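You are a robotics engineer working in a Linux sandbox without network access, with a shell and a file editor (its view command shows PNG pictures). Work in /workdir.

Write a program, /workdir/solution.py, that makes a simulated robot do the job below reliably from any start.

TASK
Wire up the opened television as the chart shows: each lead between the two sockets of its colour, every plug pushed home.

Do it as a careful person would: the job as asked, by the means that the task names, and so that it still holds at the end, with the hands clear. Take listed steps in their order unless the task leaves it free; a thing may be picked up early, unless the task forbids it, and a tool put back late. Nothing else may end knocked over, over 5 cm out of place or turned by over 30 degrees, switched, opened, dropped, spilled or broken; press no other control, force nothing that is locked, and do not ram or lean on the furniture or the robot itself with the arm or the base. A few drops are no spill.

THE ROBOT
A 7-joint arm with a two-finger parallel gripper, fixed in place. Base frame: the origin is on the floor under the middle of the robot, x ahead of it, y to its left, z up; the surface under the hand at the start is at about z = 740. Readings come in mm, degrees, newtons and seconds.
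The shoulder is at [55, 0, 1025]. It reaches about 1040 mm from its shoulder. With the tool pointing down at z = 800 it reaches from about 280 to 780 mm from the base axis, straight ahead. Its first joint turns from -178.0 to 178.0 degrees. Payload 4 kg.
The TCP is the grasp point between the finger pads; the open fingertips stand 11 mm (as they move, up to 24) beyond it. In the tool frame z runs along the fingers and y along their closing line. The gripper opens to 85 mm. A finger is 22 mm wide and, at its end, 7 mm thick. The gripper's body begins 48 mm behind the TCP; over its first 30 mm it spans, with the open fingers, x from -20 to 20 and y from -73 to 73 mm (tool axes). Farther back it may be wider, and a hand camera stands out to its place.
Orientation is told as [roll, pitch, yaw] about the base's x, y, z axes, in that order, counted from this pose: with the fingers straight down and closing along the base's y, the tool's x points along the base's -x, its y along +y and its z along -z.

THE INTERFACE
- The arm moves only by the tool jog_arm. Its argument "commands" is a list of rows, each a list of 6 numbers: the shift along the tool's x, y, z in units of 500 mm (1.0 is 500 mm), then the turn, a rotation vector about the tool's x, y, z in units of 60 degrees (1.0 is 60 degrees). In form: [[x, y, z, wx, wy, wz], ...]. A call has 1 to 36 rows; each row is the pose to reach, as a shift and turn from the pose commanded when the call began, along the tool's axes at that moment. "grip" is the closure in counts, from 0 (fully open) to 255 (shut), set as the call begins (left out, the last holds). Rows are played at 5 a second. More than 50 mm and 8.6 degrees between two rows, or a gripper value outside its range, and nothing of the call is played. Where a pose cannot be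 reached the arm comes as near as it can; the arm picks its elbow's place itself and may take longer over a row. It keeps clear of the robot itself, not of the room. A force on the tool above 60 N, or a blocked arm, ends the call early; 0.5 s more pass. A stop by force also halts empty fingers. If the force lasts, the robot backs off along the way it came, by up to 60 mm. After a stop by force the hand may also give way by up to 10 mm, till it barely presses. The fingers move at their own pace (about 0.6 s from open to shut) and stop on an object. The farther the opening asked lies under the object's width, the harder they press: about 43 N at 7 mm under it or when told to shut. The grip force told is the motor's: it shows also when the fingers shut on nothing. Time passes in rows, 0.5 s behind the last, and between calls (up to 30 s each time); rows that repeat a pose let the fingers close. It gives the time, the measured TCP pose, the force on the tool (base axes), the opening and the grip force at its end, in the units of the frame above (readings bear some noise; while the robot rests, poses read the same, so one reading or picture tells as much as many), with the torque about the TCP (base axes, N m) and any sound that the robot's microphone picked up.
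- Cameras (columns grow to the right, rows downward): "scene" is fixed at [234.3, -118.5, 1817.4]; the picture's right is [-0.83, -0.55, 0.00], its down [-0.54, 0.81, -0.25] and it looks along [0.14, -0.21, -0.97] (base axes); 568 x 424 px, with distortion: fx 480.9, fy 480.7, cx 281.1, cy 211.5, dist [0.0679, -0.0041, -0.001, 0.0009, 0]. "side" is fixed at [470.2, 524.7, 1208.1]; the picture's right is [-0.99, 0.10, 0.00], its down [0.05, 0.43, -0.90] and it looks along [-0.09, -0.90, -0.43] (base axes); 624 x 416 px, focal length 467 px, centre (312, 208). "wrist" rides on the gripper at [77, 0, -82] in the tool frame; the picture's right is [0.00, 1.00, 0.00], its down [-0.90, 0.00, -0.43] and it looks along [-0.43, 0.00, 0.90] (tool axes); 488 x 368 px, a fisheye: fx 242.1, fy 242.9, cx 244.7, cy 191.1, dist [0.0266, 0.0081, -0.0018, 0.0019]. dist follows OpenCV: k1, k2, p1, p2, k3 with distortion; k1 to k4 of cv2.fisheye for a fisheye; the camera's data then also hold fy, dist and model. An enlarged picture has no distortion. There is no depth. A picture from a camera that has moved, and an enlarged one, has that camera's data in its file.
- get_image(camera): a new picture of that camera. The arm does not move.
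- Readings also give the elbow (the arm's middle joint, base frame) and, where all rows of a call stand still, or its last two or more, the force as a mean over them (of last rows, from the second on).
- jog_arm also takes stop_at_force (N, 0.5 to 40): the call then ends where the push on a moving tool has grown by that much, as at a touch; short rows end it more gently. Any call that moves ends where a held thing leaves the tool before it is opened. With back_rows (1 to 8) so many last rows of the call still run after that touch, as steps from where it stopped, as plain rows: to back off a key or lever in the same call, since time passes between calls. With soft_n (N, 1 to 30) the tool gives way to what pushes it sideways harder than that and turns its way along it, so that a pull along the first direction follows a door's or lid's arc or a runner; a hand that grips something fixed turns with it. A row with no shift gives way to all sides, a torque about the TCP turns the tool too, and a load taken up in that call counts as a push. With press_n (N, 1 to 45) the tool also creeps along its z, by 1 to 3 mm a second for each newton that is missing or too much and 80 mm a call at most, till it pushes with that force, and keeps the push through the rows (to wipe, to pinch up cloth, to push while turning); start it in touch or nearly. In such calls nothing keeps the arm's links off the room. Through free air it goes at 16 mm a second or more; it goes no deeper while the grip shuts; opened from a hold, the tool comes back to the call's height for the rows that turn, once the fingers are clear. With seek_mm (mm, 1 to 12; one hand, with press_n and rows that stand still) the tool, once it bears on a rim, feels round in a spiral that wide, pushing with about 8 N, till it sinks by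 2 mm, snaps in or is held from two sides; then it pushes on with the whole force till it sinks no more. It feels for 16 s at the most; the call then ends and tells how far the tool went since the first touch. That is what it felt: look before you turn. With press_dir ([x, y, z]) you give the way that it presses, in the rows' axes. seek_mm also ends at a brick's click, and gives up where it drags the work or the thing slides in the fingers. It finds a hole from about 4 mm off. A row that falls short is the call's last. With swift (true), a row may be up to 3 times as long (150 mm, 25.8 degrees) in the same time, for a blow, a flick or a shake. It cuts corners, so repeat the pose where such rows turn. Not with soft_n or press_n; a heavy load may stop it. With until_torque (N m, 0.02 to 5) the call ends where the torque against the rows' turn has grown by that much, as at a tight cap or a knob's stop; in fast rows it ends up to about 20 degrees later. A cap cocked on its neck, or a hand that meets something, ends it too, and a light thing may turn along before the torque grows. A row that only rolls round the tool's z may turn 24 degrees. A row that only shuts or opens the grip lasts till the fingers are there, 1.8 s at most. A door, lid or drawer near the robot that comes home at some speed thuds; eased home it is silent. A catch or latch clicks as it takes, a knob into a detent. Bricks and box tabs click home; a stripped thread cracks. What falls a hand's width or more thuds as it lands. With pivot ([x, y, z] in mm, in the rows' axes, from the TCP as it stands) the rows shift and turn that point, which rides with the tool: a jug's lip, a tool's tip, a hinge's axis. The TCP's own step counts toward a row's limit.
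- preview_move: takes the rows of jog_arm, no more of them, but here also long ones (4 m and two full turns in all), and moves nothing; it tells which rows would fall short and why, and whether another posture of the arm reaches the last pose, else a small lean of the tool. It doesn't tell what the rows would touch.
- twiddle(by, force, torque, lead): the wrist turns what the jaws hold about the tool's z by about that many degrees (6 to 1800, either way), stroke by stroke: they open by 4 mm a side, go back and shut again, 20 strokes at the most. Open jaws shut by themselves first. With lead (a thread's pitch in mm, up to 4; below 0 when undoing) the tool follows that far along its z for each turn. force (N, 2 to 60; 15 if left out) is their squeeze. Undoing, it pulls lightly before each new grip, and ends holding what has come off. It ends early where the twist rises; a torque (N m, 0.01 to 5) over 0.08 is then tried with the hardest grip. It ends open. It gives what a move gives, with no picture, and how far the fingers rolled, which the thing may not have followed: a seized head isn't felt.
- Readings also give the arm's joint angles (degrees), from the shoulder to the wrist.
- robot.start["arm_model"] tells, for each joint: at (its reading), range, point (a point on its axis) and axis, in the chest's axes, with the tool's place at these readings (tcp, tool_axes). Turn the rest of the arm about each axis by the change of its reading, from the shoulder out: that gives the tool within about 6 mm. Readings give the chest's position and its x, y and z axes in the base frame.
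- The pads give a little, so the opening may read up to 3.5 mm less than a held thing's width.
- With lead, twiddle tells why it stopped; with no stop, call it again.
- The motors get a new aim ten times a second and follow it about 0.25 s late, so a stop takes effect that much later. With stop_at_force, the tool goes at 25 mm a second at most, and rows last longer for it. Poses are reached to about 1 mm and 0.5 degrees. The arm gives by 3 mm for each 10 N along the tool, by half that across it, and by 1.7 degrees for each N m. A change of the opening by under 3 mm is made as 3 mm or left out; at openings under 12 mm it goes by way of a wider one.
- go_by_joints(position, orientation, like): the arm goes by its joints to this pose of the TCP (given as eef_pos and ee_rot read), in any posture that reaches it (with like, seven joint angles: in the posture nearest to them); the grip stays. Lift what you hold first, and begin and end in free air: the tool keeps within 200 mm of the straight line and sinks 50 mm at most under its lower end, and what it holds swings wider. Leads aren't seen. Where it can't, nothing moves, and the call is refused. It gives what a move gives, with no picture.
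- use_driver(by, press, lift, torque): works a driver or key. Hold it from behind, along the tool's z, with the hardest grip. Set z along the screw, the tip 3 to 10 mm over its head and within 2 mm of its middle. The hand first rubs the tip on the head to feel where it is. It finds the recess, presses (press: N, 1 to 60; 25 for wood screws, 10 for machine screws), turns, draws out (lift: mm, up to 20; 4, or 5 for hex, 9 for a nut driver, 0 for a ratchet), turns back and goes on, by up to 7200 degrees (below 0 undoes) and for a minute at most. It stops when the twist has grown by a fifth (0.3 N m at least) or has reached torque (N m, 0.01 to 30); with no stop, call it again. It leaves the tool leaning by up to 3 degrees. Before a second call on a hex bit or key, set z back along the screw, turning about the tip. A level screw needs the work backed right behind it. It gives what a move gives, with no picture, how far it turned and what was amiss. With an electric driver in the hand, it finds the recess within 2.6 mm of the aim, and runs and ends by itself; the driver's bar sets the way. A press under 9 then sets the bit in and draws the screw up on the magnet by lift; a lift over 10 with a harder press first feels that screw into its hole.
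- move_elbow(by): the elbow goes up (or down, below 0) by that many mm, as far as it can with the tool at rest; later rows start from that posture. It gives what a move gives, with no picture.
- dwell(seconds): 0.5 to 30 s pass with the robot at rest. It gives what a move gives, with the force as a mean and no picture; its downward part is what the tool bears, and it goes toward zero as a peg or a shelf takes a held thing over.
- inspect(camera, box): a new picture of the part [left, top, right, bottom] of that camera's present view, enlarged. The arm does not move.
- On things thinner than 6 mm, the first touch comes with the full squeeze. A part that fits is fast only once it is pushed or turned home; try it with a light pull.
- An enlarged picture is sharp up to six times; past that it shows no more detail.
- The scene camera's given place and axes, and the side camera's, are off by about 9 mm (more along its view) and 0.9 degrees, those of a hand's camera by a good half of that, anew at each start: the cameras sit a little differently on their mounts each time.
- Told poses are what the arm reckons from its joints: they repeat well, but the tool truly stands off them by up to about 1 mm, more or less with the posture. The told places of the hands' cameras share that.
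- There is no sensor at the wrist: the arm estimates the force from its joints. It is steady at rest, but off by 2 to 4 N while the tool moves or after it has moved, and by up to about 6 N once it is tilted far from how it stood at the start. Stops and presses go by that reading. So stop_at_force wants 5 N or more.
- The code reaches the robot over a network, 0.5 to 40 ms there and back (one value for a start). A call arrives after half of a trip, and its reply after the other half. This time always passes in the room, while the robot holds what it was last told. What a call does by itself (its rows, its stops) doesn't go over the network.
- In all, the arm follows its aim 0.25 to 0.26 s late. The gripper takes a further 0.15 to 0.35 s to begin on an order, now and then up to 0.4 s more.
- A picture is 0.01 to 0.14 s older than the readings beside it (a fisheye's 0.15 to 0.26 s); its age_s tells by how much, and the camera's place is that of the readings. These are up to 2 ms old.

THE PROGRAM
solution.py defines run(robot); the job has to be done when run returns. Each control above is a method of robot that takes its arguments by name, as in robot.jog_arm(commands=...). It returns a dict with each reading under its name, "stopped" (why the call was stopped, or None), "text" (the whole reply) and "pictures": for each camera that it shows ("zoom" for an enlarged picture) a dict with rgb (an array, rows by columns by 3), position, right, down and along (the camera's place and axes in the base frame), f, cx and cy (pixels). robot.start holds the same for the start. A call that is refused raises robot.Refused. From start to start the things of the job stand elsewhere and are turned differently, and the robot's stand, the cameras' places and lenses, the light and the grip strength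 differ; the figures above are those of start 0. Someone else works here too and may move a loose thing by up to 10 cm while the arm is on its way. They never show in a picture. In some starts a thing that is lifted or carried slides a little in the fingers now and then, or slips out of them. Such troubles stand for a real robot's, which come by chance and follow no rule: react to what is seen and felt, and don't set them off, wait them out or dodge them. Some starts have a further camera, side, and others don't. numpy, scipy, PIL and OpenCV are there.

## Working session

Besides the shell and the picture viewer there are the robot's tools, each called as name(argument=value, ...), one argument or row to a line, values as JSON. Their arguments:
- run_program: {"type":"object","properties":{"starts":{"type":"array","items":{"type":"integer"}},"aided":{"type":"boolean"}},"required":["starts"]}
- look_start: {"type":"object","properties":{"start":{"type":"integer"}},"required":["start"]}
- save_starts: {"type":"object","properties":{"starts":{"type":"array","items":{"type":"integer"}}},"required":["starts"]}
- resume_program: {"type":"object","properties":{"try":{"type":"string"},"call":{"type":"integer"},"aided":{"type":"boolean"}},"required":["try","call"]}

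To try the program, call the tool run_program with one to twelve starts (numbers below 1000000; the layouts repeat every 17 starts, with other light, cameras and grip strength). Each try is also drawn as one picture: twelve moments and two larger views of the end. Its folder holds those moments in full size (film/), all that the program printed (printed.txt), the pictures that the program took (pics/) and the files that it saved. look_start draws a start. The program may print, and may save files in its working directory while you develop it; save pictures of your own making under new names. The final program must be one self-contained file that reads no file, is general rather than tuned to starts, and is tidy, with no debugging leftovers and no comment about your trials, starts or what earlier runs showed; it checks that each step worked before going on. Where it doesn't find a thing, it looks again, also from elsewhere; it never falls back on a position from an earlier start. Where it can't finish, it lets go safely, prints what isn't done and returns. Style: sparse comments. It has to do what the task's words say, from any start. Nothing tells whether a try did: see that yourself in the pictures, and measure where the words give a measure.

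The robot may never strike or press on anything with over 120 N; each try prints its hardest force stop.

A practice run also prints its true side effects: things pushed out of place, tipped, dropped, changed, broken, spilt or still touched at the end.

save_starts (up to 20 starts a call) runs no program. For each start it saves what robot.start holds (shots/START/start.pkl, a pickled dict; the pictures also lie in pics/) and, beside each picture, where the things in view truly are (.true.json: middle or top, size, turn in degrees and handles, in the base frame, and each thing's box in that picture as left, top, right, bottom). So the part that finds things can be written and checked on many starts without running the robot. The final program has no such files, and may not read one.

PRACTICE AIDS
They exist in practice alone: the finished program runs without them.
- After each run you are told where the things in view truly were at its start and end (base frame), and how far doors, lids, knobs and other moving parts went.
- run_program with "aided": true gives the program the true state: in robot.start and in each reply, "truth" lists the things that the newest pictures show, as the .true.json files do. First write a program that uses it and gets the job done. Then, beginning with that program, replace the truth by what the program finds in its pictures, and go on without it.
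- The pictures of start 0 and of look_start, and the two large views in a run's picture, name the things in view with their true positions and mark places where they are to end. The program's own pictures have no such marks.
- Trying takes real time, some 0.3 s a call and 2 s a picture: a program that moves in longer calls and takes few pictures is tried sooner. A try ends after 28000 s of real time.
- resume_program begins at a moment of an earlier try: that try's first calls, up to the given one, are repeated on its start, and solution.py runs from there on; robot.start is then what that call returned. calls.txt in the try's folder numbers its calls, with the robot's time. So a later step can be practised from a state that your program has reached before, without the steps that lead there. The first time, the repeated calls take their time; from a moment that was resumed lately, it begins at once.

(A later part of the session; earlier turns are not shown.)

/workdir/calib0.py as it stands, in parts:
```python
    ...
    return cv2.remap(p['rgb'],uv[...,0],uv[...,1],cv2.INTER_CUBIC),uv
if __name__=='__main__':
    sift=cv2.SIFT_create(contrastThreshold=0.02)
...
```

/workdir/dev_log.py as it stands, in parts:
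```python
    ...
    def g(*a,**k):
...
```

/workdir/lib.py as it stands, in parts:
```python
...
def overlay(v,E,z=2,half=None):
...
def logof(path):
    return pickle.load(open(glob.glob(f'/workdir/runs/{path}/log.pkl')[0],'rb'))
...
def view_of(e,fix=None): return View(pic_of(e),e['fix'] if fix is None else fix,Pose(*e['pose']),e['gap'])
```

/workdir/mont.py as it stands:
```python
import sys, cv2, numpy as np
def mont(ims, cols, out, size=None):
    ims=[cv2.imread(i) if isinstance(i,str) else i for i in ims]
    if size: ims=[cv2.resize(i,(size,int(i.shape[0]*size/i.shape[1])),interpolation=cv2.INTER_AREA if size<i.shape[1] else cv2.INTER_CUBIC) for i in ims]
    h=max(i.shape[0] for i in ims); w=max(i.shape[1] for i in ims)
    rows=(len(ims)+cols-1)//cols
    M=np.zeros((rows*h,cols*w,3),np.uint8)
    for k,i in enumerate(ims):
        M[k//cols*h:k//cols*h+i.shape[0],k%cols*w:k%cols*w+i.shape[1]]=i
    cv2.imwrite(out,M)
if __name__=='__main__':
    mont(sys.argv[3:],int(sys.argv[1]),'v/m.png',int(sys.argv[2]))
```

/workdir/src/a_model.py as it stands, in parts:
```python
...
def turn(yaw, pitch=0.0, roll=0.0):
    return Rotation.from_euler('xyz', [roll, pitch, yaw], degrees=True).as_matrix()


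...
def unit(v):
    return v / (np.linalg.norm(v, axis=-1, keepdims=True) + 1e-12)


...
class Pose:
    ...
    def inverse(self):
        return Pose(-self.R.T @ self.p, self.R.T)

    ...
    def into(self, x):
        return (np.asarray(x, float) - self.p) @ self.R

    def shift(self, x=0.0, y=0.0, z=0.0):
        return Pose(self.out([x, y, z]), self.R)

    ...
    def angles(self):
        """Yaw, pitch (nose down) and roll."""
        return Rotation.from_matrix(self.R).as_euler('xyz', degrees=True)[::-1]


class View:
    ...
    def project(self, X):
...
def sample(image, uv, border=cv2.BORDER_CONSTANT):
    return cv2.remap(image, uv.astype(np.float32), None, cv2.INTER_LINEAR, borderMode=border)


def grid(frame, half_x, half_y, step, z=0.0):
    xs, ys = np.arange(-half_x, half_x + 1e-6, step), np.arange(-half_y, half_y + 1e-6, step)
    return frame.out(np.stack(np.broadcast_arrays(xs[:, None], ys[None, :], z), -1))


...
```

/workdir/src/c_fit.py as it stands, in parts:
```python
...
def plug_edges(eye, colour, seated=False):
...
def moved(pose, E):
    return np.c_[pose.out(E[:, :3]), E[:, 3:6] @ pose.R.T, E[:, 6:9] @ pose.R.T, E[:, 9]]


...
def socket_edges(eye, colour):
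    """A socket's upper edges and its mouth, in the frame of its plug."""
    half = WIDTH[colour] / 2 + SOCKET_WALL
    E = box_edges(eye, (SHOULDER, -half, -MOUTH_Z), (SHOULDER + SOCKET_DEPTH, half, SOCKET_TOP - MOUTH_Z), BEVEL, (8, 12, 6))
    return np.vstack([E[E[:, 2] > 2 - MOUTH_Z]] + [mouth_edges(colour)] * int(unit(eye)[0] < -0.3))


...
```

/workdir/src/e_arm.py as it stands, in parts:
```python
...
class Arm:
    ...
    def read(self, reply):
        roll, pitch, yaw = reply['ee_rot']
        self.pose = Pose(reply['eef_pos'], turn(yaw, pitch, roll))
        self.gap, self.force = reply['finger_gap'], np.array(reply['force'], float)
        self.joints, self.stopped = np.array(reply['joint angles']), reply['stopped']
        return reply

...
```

```bash
cd /workdir && sed -n '/> insert  purple/,/MISHAP/p' runs/014_start11/log.txt | grep -v " held " | cut -c1-150 | head -24; echo; grep -E "press|STOPPED|gape|> insert" runs/014_start9/log.txt | cut -c1-60,110-190 | head -22; echo;  grep -E " press" runs/014_start7/log.txt | awk '{printf "%s:%s %s%s%s%s ", $4,$7,$8,$9,$10,($4==3?"\n":"")}' | head -8; sed -n 38,42p runs/014_start9/calls.txt | cut -c1-400
```

```text
   59 #34 > insert  purple P(6.95 0.37 -19.67|-0.1 -0.3 0.0) 1
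   61 #36    fit_held -> [P(6.46 0.34 -20.02|0.0 -1.1 0.0), 0.84] 
   61 #36    fit_socket -> [P(390.39 -407.70 784.93|44.9 -0.0 -0.0), 0.72] 
   64 #38    press  6 5 -> -25.07 F[-4.1 -5.6 -0.6] gap 15.8
   66 #39    press  25 6 -> -24.50 F[-15.8 -18.9  -0.9] gap 15.8
   68 #40    press  42 6 -> -23.87 F[-28.4 -31.8  -2.7] gap 15.8
   69 #42    fit_held -> [P(6.07 0.54 -20.37|-0.1 -1.0 0.0), 0.89] 
   69 #42    fit_socket -> [P(390.21 -407.88 784.61|44.9 0.0 -0.0), 0.68] 
   72 #44    press  6 5 -> -25.77 F[-4.6 -5.   1.6] gap 15.8
   74 #45    press  25 6 -> -25.21 F[-17.  -17.3  -0.4] gap 15.8
   75 #46    press  42 6 -> -24.79 F[-28.2 -30.6  -2.4] gap 15.8
   77 #48    fit_held -> [P(6.11 0.48 -20.31|-0.2 -0.9 0.0), 0.89] 
   77 #48    fit_socket -> [P(390.22 -407.87 784.61|44.9 0.0 -0.0), 0.68] 
   79 #50    press  6 5 -> -26.06 F[-5.2 -5.6  1.8] gap 15.8
   81 #51    press  25 6 -> -25.49 F[-17.8 -17.5   1.7] gap 15.8
   83 #52    press  42 6 -> -25.00 F[-28.3 -30.8  -0.4] gap 15.8
   84 #54    fit_held -> [P(6.10 0.27 -20.28|-0.2 -1.0 0.0), 0.89] 
   84 #54    fit_socket -> [P(390.30 -407.80 784.72|44.9 0.0 -0.0), 0.64] 
   87 #56    press  6 5 -> -26.20 F[-5.1 -5.9  2.8] gap 15.8
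   88 #57    press  25 6 -> -25.21 F[-17.3 -16.9   1.9] gap 15.8
   90 #58    press  42 6 -> -24.86 F[-28.7 -31.1   0. ] gap 15.8
   92 #59 MISHAP insert the purple plug does not go in

   58 #34 > insert  purple P(7.55 0.26 -18.46|0.0 -1.3 0.0) 
   64 #38    press  6 5 -> 174.71 F[-4.1 -3.7  1.7] gap 16.0
   65 #39    press  25 6 -> 181.15 F[-16.9 -12.5   2.8] gap 
   68 #40 STOPPED stopped in row 6: the arm was blocked; the-267.90 804.70|45.0 5.3 0.4) gap 16.0 F [-0.8 -1.8  0.2]
   68 #40    press  42 6 -> 182.49 F[-0.8 -1.8  0.2] gap 16.
   69 #41    press  3 3 -> 182.49 F[-1.2 -3.3 -0.1] gap 16.0
   71 #44    gape  purple 1 P(529.79 -263.41 784.81|45.1 -0.
   87 #54 > insert  purple P(7.63 0.03 -18.38|0.1 0.5 0.0) -
   92 #58    press  6 5 -> -25.65 F[4.7 3.4 2.3] gap 16.0
   94 #59    press  25 6 -> -18.72 F[14.2 16.   1.9] gap 16.
   95 #60    press  42 6 -> -18.15 F[29.3 29.9  1.9] gap 16.
   96 #61    press  3 3 -> -18.51 F[5.4 8.3 2.6] gap 16.0
  100 #64    gape  purple -1 P(378.10 -362.64 784.58|-134.9 
  126 #77 > insert  green P(9.88 0.38 -19.26|-0.0 -0.2 -0.0)
  131 #81    press  6 5 -> 172.59 F[-3.8 -3.6  1.8] gap 13.3
  133 #82    press  25 6 -> 178.45 F[-18.1 -16.3   4.4] gap 
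  135 #83    press  42 6 -> 179.80 F[-26.5 -24.9   3.5] gap 
  136 #84    press  3 3 -> 178.95 F[-10.1  -9.4   3.3] gap 1
  139 #87    gape  green 1 P(502.64 -236.21 784.95|45.1 -0.0
  154 #97 > insert  green P(7.48 -0.13 -18.80|0.0 0.2 0.0) -
  159 #101    press  6 5 -> -24.02 F[4.1 4.1 1. ] gap 13.3
  161 #102    press  25 6 -> -18.43 F[17.1 18.2  1.7] gap 13

6:75.12 F[-0.75.71.4] 25:81.72 F[-1.423.53.5] 42:82.22 F[-0.741.72.9] 3:81.92 F[-1.69.62.9]
 6:73.99 F[-2.6-6.61.7] 25:80.59 F[-2.5-20.5 42:81.59 F[-1.5-41.2 3:80.99 F[0.-7.
 6:75.62 F[-0.2-6.3.7] 25:81.92 F[-1.2-23.8 42:83.22 F[-0.2-40.4 3:82.32 F[-0.3-4.33.7]
 6:74.07 F[0.45.41.1] 25:80.67 F[0.922.7 42:81.47 F[1.40.9 3:80.97 F[-0.86.43.7]
 6:75.50 F[-1.1-6.1. 25:82.40 F[-1.1-23.1 42:83.00 F[-1.5-42. 3:82.50 F[-0.8-6.14.2]
 6:75.81 F[1.5.10.6] 25:76.71 F[-3.725.44.4] 42:80.01 F[-2.538.46. 6:79.41 F[-2.26.15.9] 25:79.61 F[-3.924.68.5] 42:84.01 F[-2.638.5.2] 3:83.61 F[-4.98.77.6]
 6:76.93 F[-0.8-5.7-1.1] 25:82.73 F[0.7-26.7 42:83.03 F[2.7-42.1 3:82.73 F[-1.3-3.41.4]
 6:75.86 F[-0.64.63.8] 25:81.86 F[2.26.1 42:82.26 F[5.141.8 3:81.86 F[-0.43.34.8]
38 65.2 s jog_arm
39 67.5 s jog_arm
40 68.6 s jog_arm
41 69.7 s jog_arm
42 71.4 s jog_arm
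```

```bash
cd /workdir && cat > presses.py <<'E'
import sys,glob,re
for d in sorted(glob.glob(f'runs/{sys.argv[1]}*'),key=lambda d:int(re.sub(r'\D','',d.split('start')[1]))):
    T=open(d+'/log.txt').read().splitlines(); out=''
    for l in T:
        m=re.search(r'> insert +(\w+) .* (-?1)$',l)
        if m: out+=' |'+m[1][:2]+('L' if m[2]=='1' else 'R')
        m=re.search(r'press +(\d+) \d+ -> (\S+)',l)
        if m:
            n,x=int(m[1]),float(m[2])
            if n==6: t0=x; out+=' '
            elif n>6: out+='%.0f/'%(x-t0) if x-t0<9.5 else 'X/'
    print(d[9:],out.replace('/ ',' '))
E
python3 presses.py 014; cat > show.py <<'E'
from lib import *
def calls(D,name): return [c for c in D['calls'] if c[0]==name]
def P(x): return Pose(x[1],x[2])
def insertion_pics(D):
    out=[]; C=D['calls']
    for i,c in enumerate(C):
        if c[0]=='fit_socket' and C[i-1][0]=='held':
            n=c[1][0][0][1]; v=view_of(D['log'][n]); col=c[1][2]; plug=P(c[1][3]); seat=P(c[2][0])
            out.append((n,col,v,plug,seat))
    return out
def draw(col,v,plug,seat,half=24):
    E=np.vstack([moved(plug,plug_edges(plug.into(v.cam.p),col)),moved(seat,socket_edges(seat.into(v.cam.p),col))])
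    return overlay(v,E,half=half)
if __name__=='__main__':
    ims=[]
    for run,ks in zip(sys.argv[1::2],sys.argv[2::2]):
        I=insertion_pics(logof(run))
        for k in eval(ks+','):
            n,col,v,plug,seat=I[k]; im=draw(col,v,plug,seat); cv2.putText(im,'%s %d V%d'%(run[4:],k,n),(4,14),0,.5,(255,255,255)); ims.append(im)
    mont(ims,4,'v/m.png',400)
E
python3 show.py 014_start11 0,1,4,8 014_start3 4,5,6,7
```

```text
start0  |reL 7/8 |reR 7/8 |puL 0/1 0/1 6/7 |puR 6/7 |grL 6/8 |grR 5/6 |orR 6/7 |orL 6/7 |whL 7/7 |whR 6/7 |blL 1/3 1/8 |blR 6/7 |yeL 6/7 |yeR 1/9/
start1  |reL 7/8 |reR 1/X |puL 7/7 |puR 6/7 |orR 6/7 |orL 4/8 |grL 6/7 |grR 1/7 |yeL 6/8 |yeR 6/7 |blL 7/7 |blR 1/9 |whL 7/8 |whR 6/7/
start2  |puL 6/7 |puR 6/7 |grL 7/8 |grR 6/6 |orR 7/8 |orL 4/8 |reL 7/7 |reR 1/X |yeL 7/8 |yeR 7/8 |whL 6/7 |whR 6/7 |blL 6/7 |blR 1/8/
start3  |reL 6/9 |reR 1/9 |orR 7/9 |orL 6/7 |puL 0/3 0/1 0/1 0/1 |grL 6/X |grR 7/8 |blL 6/7 |blR 0/1 0/1 0/2 0/2 |yeL 6/8 |whL 6/7/
start4  |reL 7/X |reR 4/9 |orR 7/8 |orL 7/9 |grL 6/7 |grR 6/8 |puL 6/7 |puR 6/8 |yeL 6/7 |yeR 6/7 |blL 7/9 |blR 2/9 |whL 6/7 |whR 7/8/
start5  |orR 6/7 |orL 6/8 |puL 4/X |puR 6/7 |grL 6/8 |grR 6/8 |reL 7/7 |reR 1/9 |blL 6/8 |blR 3/8 |yeL 6/8 |yeR 6/8 |whL 1/X |whR 6/7/
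start7  |orR 7/7 |orL 7/8 |puL 6/8 |puR 7/7 |reL 7/8 |reR 1/4 0/5 |grL 6/6 |grR 6/6 |yeL 6/7 |yeR 6/7 |whL 6/7 |whR 6/7 |blL 7/8 |blR 1/8/
start8  |orR 7/7 |orL 6/7 |puL 2/8 |puR 6/7 |reL 6/7 |reR 1/2 1/9 |grL 6/7 |grR 6/7 |blL 7/7 |yeL 7/7 |blR 6/7 |yeR 2/7 |whL 7/7 |whR 7/7/
start9  |puL 6/8 |puR 7/8 |grL 6/7 |grR 6/7 |orR 7/8 |orL 6/8 |reL 1/5 |reR 1/3 1/9 |yeL 1/8 |yeR 6/7 |blL 6/8 |blR 6/8 |whL 6/7 |whR 5/6/
start10  |orR 7/8 |orL 6/7 |puL 6/7 |puR 6/8 |grL 6/8 |grR 7/8 |reL 7/8 |yeL 7/8 |whL 6/8 |blL 6/8 |yeR 4/9 |whR 7/9/
start11  |puL 1/1 1/1 1/1 1/1 |reL 1/3 0/1 0/1 1/1 |grL 0/1 1/1 1/1 1/1 |yeL 0/1 0/1 7/7 |yeR 0/1 0/1 1/1 0/1 |whL 1/1 0/1 0/1 0/0 |blL 1/2 1/2 1/2 1/2/
start13  |orR 6/8 |orL 6/8 |puL 6/8 |puR 6/8 |grL 6/8 |grR 6/8 |reL 7/8 |reR 2/X |yeL 6/8 |yeR 6/8 |whL 6/8 |whR 7/8 |blL 6/8 |blR 2/9/
```

View /workdir/v/m.png

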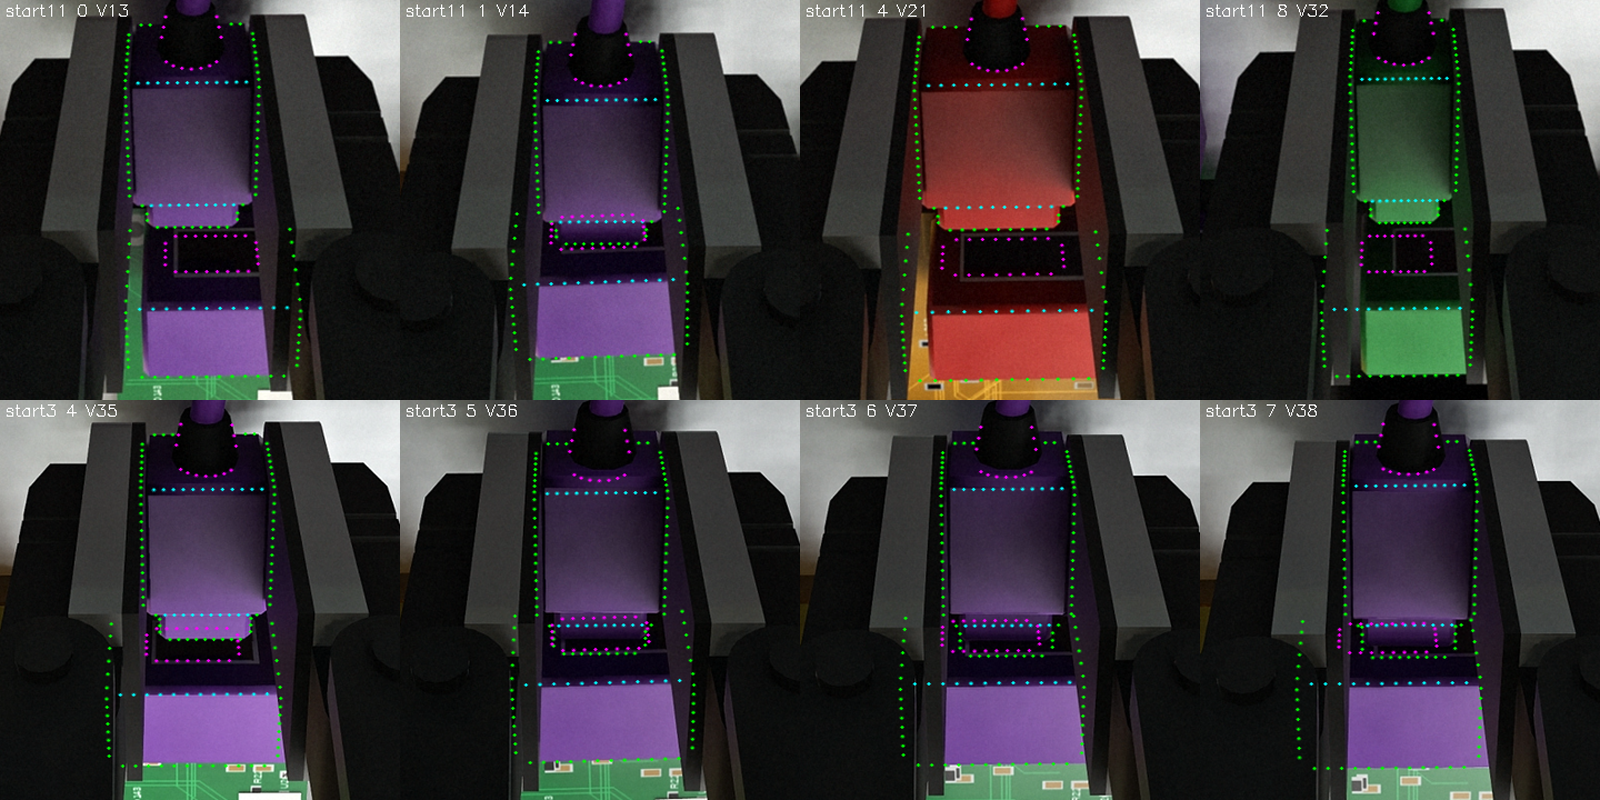

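```bash
cd /workdir && python3 show.py 014_start1 0,1,5,11 014_start13 7,13 014_start7 5,6; grep -h "find_tel" runs/014_start*/log.txt | cut -c30-; grep -A9 "> insert  red.* -1$" runs/014_start1/log.txt | cut -c1-130
```

```text
-> P(354.41 -353.31 778.29|-45.0 0.0 0.0) 
-> P(399.23 -49.48 778.01|-0.0 0.0 0.0) 
-> P(388.31 -318.40 778.79|-45.2 0.0 0.0) 
-> P(355.59 -498.54 777.37|-45.1 -0.0 0.0) 
-> P(352.86 -282.73 777.01|-45.1 -0.0 0.0) 
-> P(319.25 -318.01 777.25|-45.0 0.0 -0.0) 
-> P(399.54 0.62 778.76|-0.2 0.0 0.0) 
-> P(283.05 -354.06 777.41|-44.9 0.0 0.0) 
-> P(284.25 -353.03 778.01|-45.1 0.0 0.0) 
-> P(399.39 -0.94 778.04|-0.1 0.0 -0.0) 
-> P(284.02 -353.91 777.82|-45.0 -0.0 0.0) 
-> P(494.38 -353.43 777.16|-44.9 0.0 0.0) 
   89 #54 > insert  red P(7.68 -0.56 -21.36|0.1 -0.2 0.0) -1
   91 #56    fit_held -> [P(7.60 -0.69 -21.42|0.1 0.4 -0.0), 0.61] 
   91 #56    held  red P(7.68 -0.56 -21.36|0.1 -0.2 0.0) V18 -> P(7.60 -0.69 -21.42|0.1 0.4 -0.0) 
   91 #56    fit_socket -> [P(475.52 -138.28 785.59|-90.0 0.0 -0.0), 0.85] 
   94 #58    press  6 5 -> 123.19 F[-1.1  6.1  1. ] gap 21.2
   96 #59    press  25 6 -> 123.99 F[-1.9 24.8  2.8] gap 21.2
   97 #60    press  42 6 -> 134.29 F[-2.8 38.   2.1] gap 20.0
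   98 #61    press  3 3 -> 133.49 F[-1.6  7.6  2.4] gap 20.0
  102 #64    fit_socket -> [P(475.17 -138.13 785.45|-90.0 0.0 -0.0), 0.88] 
  102 #64    gape  red -1 P(475.52 -138.28 785.59|-90.0 0.0 -0.0) -> [-0.12, 0.93] 
```

View /workdir/v/m.png

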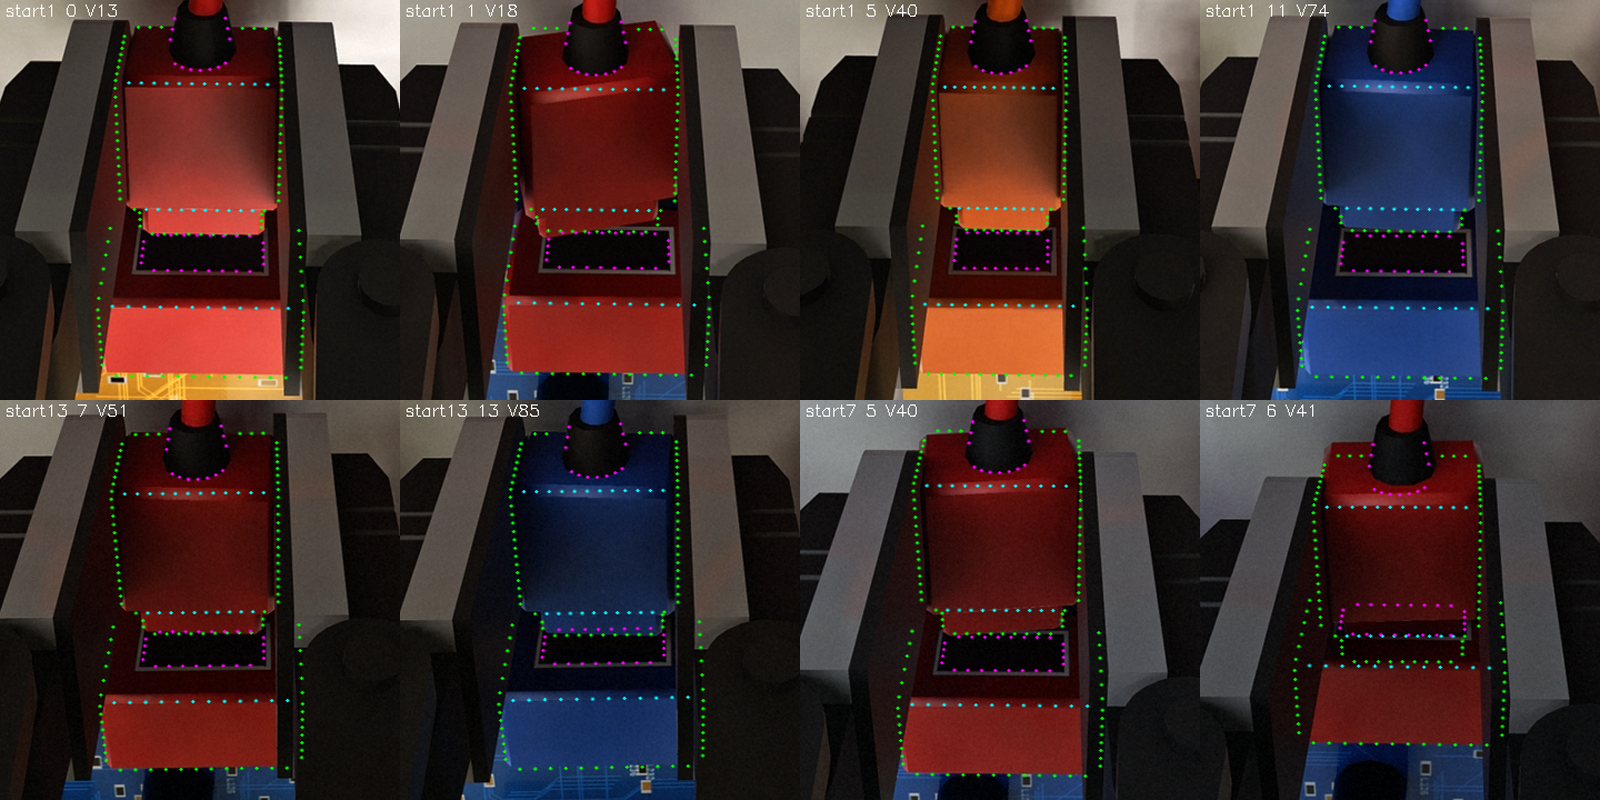

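```bash
cd /workdir && cat > t8.py <<'E'
from show import *
for s in (0,1,2,4,5,7,8,9,10,13):
    D=logof(f'014_start{s}'); tv=Pose(*D['tv']); T=open(f'runs/014_start{s}/log.txt').read()
    import re
    for blk in T.split('> finish ')[1:]:
        blk=blk.split('> survey')[0].split('> finish')[0]; c=blk.split()[0]
        if c not in('red','blue'): continue
        m=re.search(r'measure -> P\((.*)\|(.*)\)',blk); t=re.search(r'take -> P\((.*?)\|.*gap (\S+)',blk); g=re.search(r'G\(\S+ P\(.*\|(.*)\) (o\d+)',blk)
        if not m: continue
        p=Pose([float(x) for x in m[1].split()],turn(*[float(x) for x in m[2].split()])); q=tv.inverse()*p
        pr=re.findall(r'press +(\d+) \d+ -> (\S+) .*gap (\S+)',blk)
        print(s,c[:3],q.p.round(0),q.angles().round(0),g[2],'hold',t and t[1],'gap',t and t[2],[round(float(x[1])-float(pr[0][1]),1) for x in pr[1:3]],[x[2] for x in pr[1:3]])
E
python3 t8.py; grep -E "take|measure ->|MISHAP" runs/014_start10/log.txt | grep -B2 MISHAP | sed -n '2,3p;14,15p' | cut -c1-200
```

```text
0 red [  39. -132.   18.] [-90.   6.   2.] o25 hold 7.82 0.00 -19.08 gap 20.0 [7.0, 7.8] ['20.0', '20.0']
0 blu [ 110. -132.   15.] [-92.   8.  -1.] o32 hold 7.68 -0.00 -18.85 gap 20.0 [5.9, 6.7] ['20.0', '20.0']
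1 red [  43. -132.   17.] [-89.   7.   3.] o32 hold 7.62 0.00 -21.46 gap 21.6 [0.8, 11.1] ['21.2', '20.0']
1 blu [ 109. -132.   16.] [-93.   8.   1.] o32 hold 6.90 0.00 -18.62 gap 20.4 [1.2, 8.9] ['20.4', '20.0']
2 red [  40. -132.   18.] [-90.   7.   3.] o28 hold 7.08 -0.00 -19.73 gap 20.8 [1.5, 9.5] ['20.4', '20.0']
2 blu [ 113. -132.   16.] [-92.   8.   2.] o32 hold 7.55 0.00 -18.79 gap 20.4 [0.9, 7.9] ['20.0', '20.0']
4 red [  39. -132.   19.] [-90.   6.   2.] o25 hold 7.12 -0.00 -18.67 gap 20.0 [4.3, 8.9] ['20.0', '20.0']
4 blu [ 119. -132.   16.] [-89.   8.   0.] o32 hold 7.16 0.00 -18.50 gap 20.3 [2.1, 8.7] ['20.0', '20.0']
5 red [  40. -132.   18.] [-90.   7.   4.] o28 hold 6.74 0.00 -19.02 gap 20.4 [1.4, 9.0] ['20.4', '20.0']
5 blu [ 119. -133.   15.] [-89.   8.   1.] o32 hold 6.86 0.00 -18.77 gap 20.4 [3.5, 7.6] ['20.0', '20.0']
7 red [  44. -132.   17.] [-88.   8.   2.] o32 hold 6.82 -0.00 -24.58 gap 20.1 [0.9, 4.2] ['20.1', '20.1']
7 blu [ 118. -132.   16.] [-90.   8.   3.] o32 hold 7.29 0.00 -19.03 gap 20.5 [1.2, 8.2] ['20.5', '20.1']
8 red [  47. -132.   17.] [-87.   9.   3.] o32 hold 6.94 0.00 -25.84 gap 20.4 [1.3, 2.4] ['20.0', '20.4']
8 blu [ 119. -132.   15.] [-89.   8.   3.] o32 hold 7.37 0.00 -18.24 gap 20.4 [] []
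8 blu [ 119. -132.   15.] [-87.   8.   2.] o32 hold 8.04 0.00 -19.38 gap 20.0 [6.1, 6.8] ['20.0', '20.0']
9 red [  41. -137.   16.] [-89.   9.   2.] o25 hold 7.45 -0.00 -21.16 gap 20.9 [1.1, 3.1] ['20.5', '20.5']
9 blu [ 117. -132.   15.] [-90.   9.  -0.] o32 hold 7.37 0.00 -19.74 gap 20.1 [6.4, 7.6] ['20.1', '20.1']
10 red [  48. -131.   17.] [-87.   7.   2.] o32 hold None gap None [] []
10 red [  53. -131.    6.] [-90.  -2.  -1.] o32 hold None gap None [] []
10 red [  53. -131.    5.] [-90.  -4.  -2.] o32 hold None gap None [] []
13 red [  36. -131.   18.] [-91.   6.   3.] o28 hold 7.64 0.00 -18.36 gap 20.5 [1.8, 9.8] ['20.5', '20.0']
13 blu [ 116. -131.   15.] [-91.   7.   1.] o32 hold 7.01 0.00 -18.57 gap 20.5 [1.8, 9.3] ['20.5', '20.0']
  285 #178 > take  red P(328.53 -444.65 795.67|-132.0 7.1 1.9) G(16.0 P(328.77 -439.05 821.80|-132.0 7.1 8.0) o32 False)
  289 #181 MISHAP take the fingers did not close on the red plug
  421 #260 MISHAP take the fingers did not close on the blue plug
  431 #268    measure -> P(192.13 -463.02 747.62|128.3 -0.6 -0.7) 
```

```bash
cd /workdir && cat > t9.py <<'E'
from show import *
def gape_pics(D):
    out=[]; C=D['calls']
    for i,c in enumerate(C):
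        if c[0]=='gape':
            f=C[i-1]; n=f[1][0][0][1]; out.append((n,c[1][1],c[1][2],view_of(D['log'][n]),P(f[2][0]),c[2]))
    return out
if __name__=='__main__':
  ims=[]
  for s,want in ((9,('red',1)),(9,('red',-1)),(7,('red',-1)),(3,('red',-1)),(5,('white',1)),(13,('green',1)),(13,('white',-1)),(0,('blue',-1))):
    for n,c,side,v,seat,r in gape_pics(logof(f'014_start{s}')):
        if (c,side)==want:
            im=draw(c,v,seat.shift(-r[0]),seat,26); cv2.putText(im,'%d %s %d gape %.1f %.2f'%(s,c,side,*r),(4,14),0,.5,(255,255,0)); ims.append(im)
  mont(ims,4,'v/m.png',400)
E
python3 t9.py
```

```text
(no output)
```

View /workdir/v/m.png

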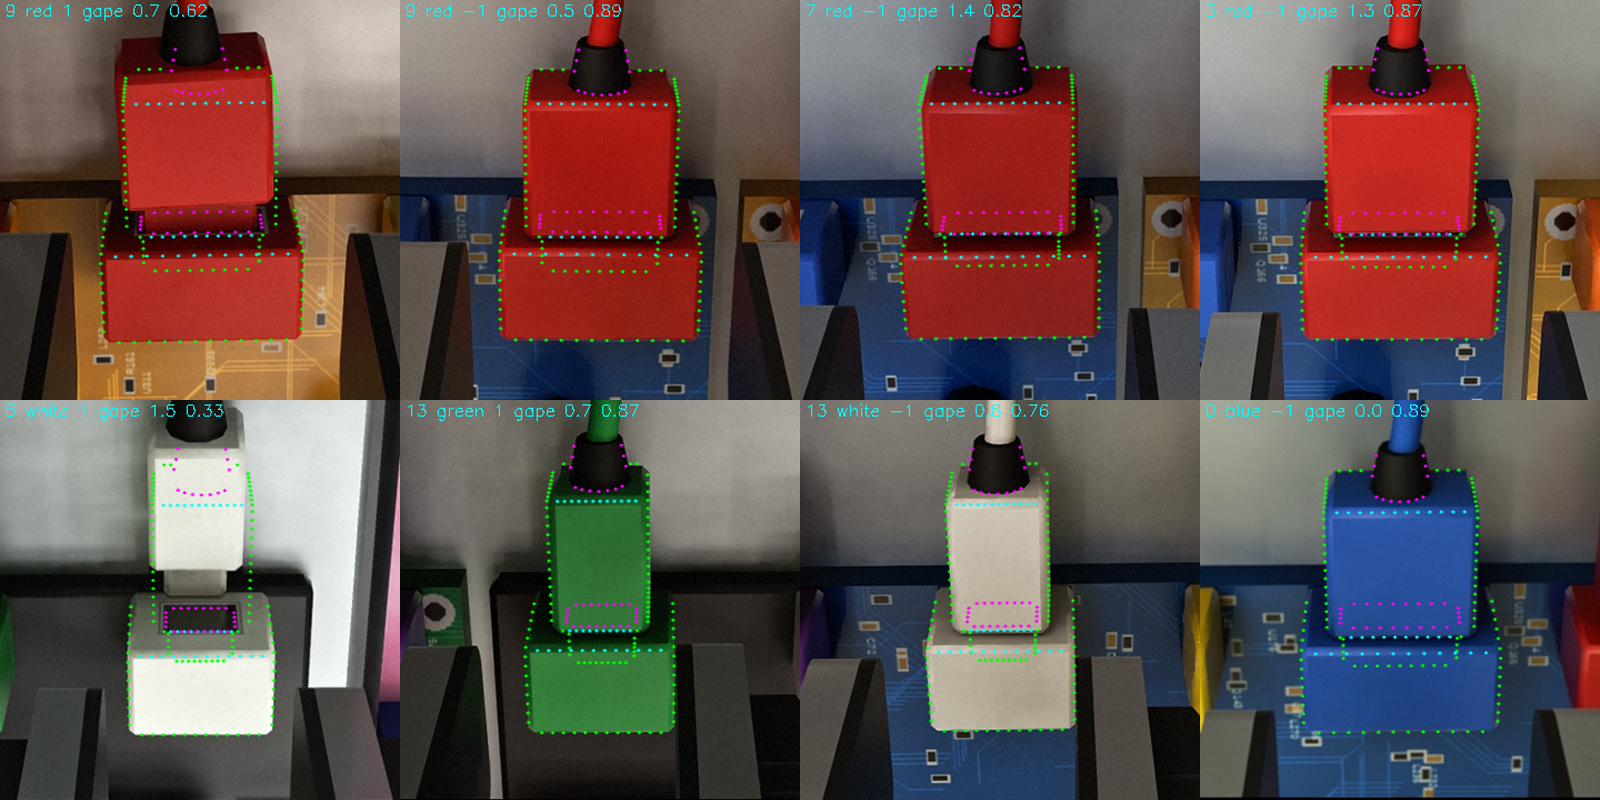

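```bash
cd /workdir && cat > t10.py <<'E'
from show import *
def pair(run,n):
    D=logof(run); C=[c for c in D['calls'] if c[0]=='fit_held']
    k=[c[1][0][1] for c in C].index(n); ims=[]
    for c in C[k-1:k+1]:
        v=view_of(D['log'][c[1][0][1]]); h=P(c[2][0]); col=c[1][2]
        s=unit(np.array([7.5,0,-19])-v.hand.into(v.cam.p)); r=unit(np.cross(s,[0,0,1]))
        F=v.hand*Pose([7.5,0,-19],np.c_[np.cross(r,s),r,s]); im=sample(v.rgb,v.project(grid(F,22,16,0.11)))[...,::-1].copy()
        im=(255*(im/255.)**0.7).astype(np.uint8); im[::50,::4]=(0,255,255); cv2.putText(im,'%s V%d'%(run[4:],c[1][0][1]),(4,14),0,.5,(255,255,0)); ims.append(im)
    return ims
if __name__=='__main__':
    ims=[]
    for run,n in zip(sys.argv[1::2],sys.argv[2::2]): ims+=pair(run,int(n))
    mont(ims,6,'v/m.png',270)
E
python3 t10.py 014_start8 13 014_start8 35 014_start13 18 014_start13 46 014_start1 80 014_start10 63
```

```text
(no output)
```

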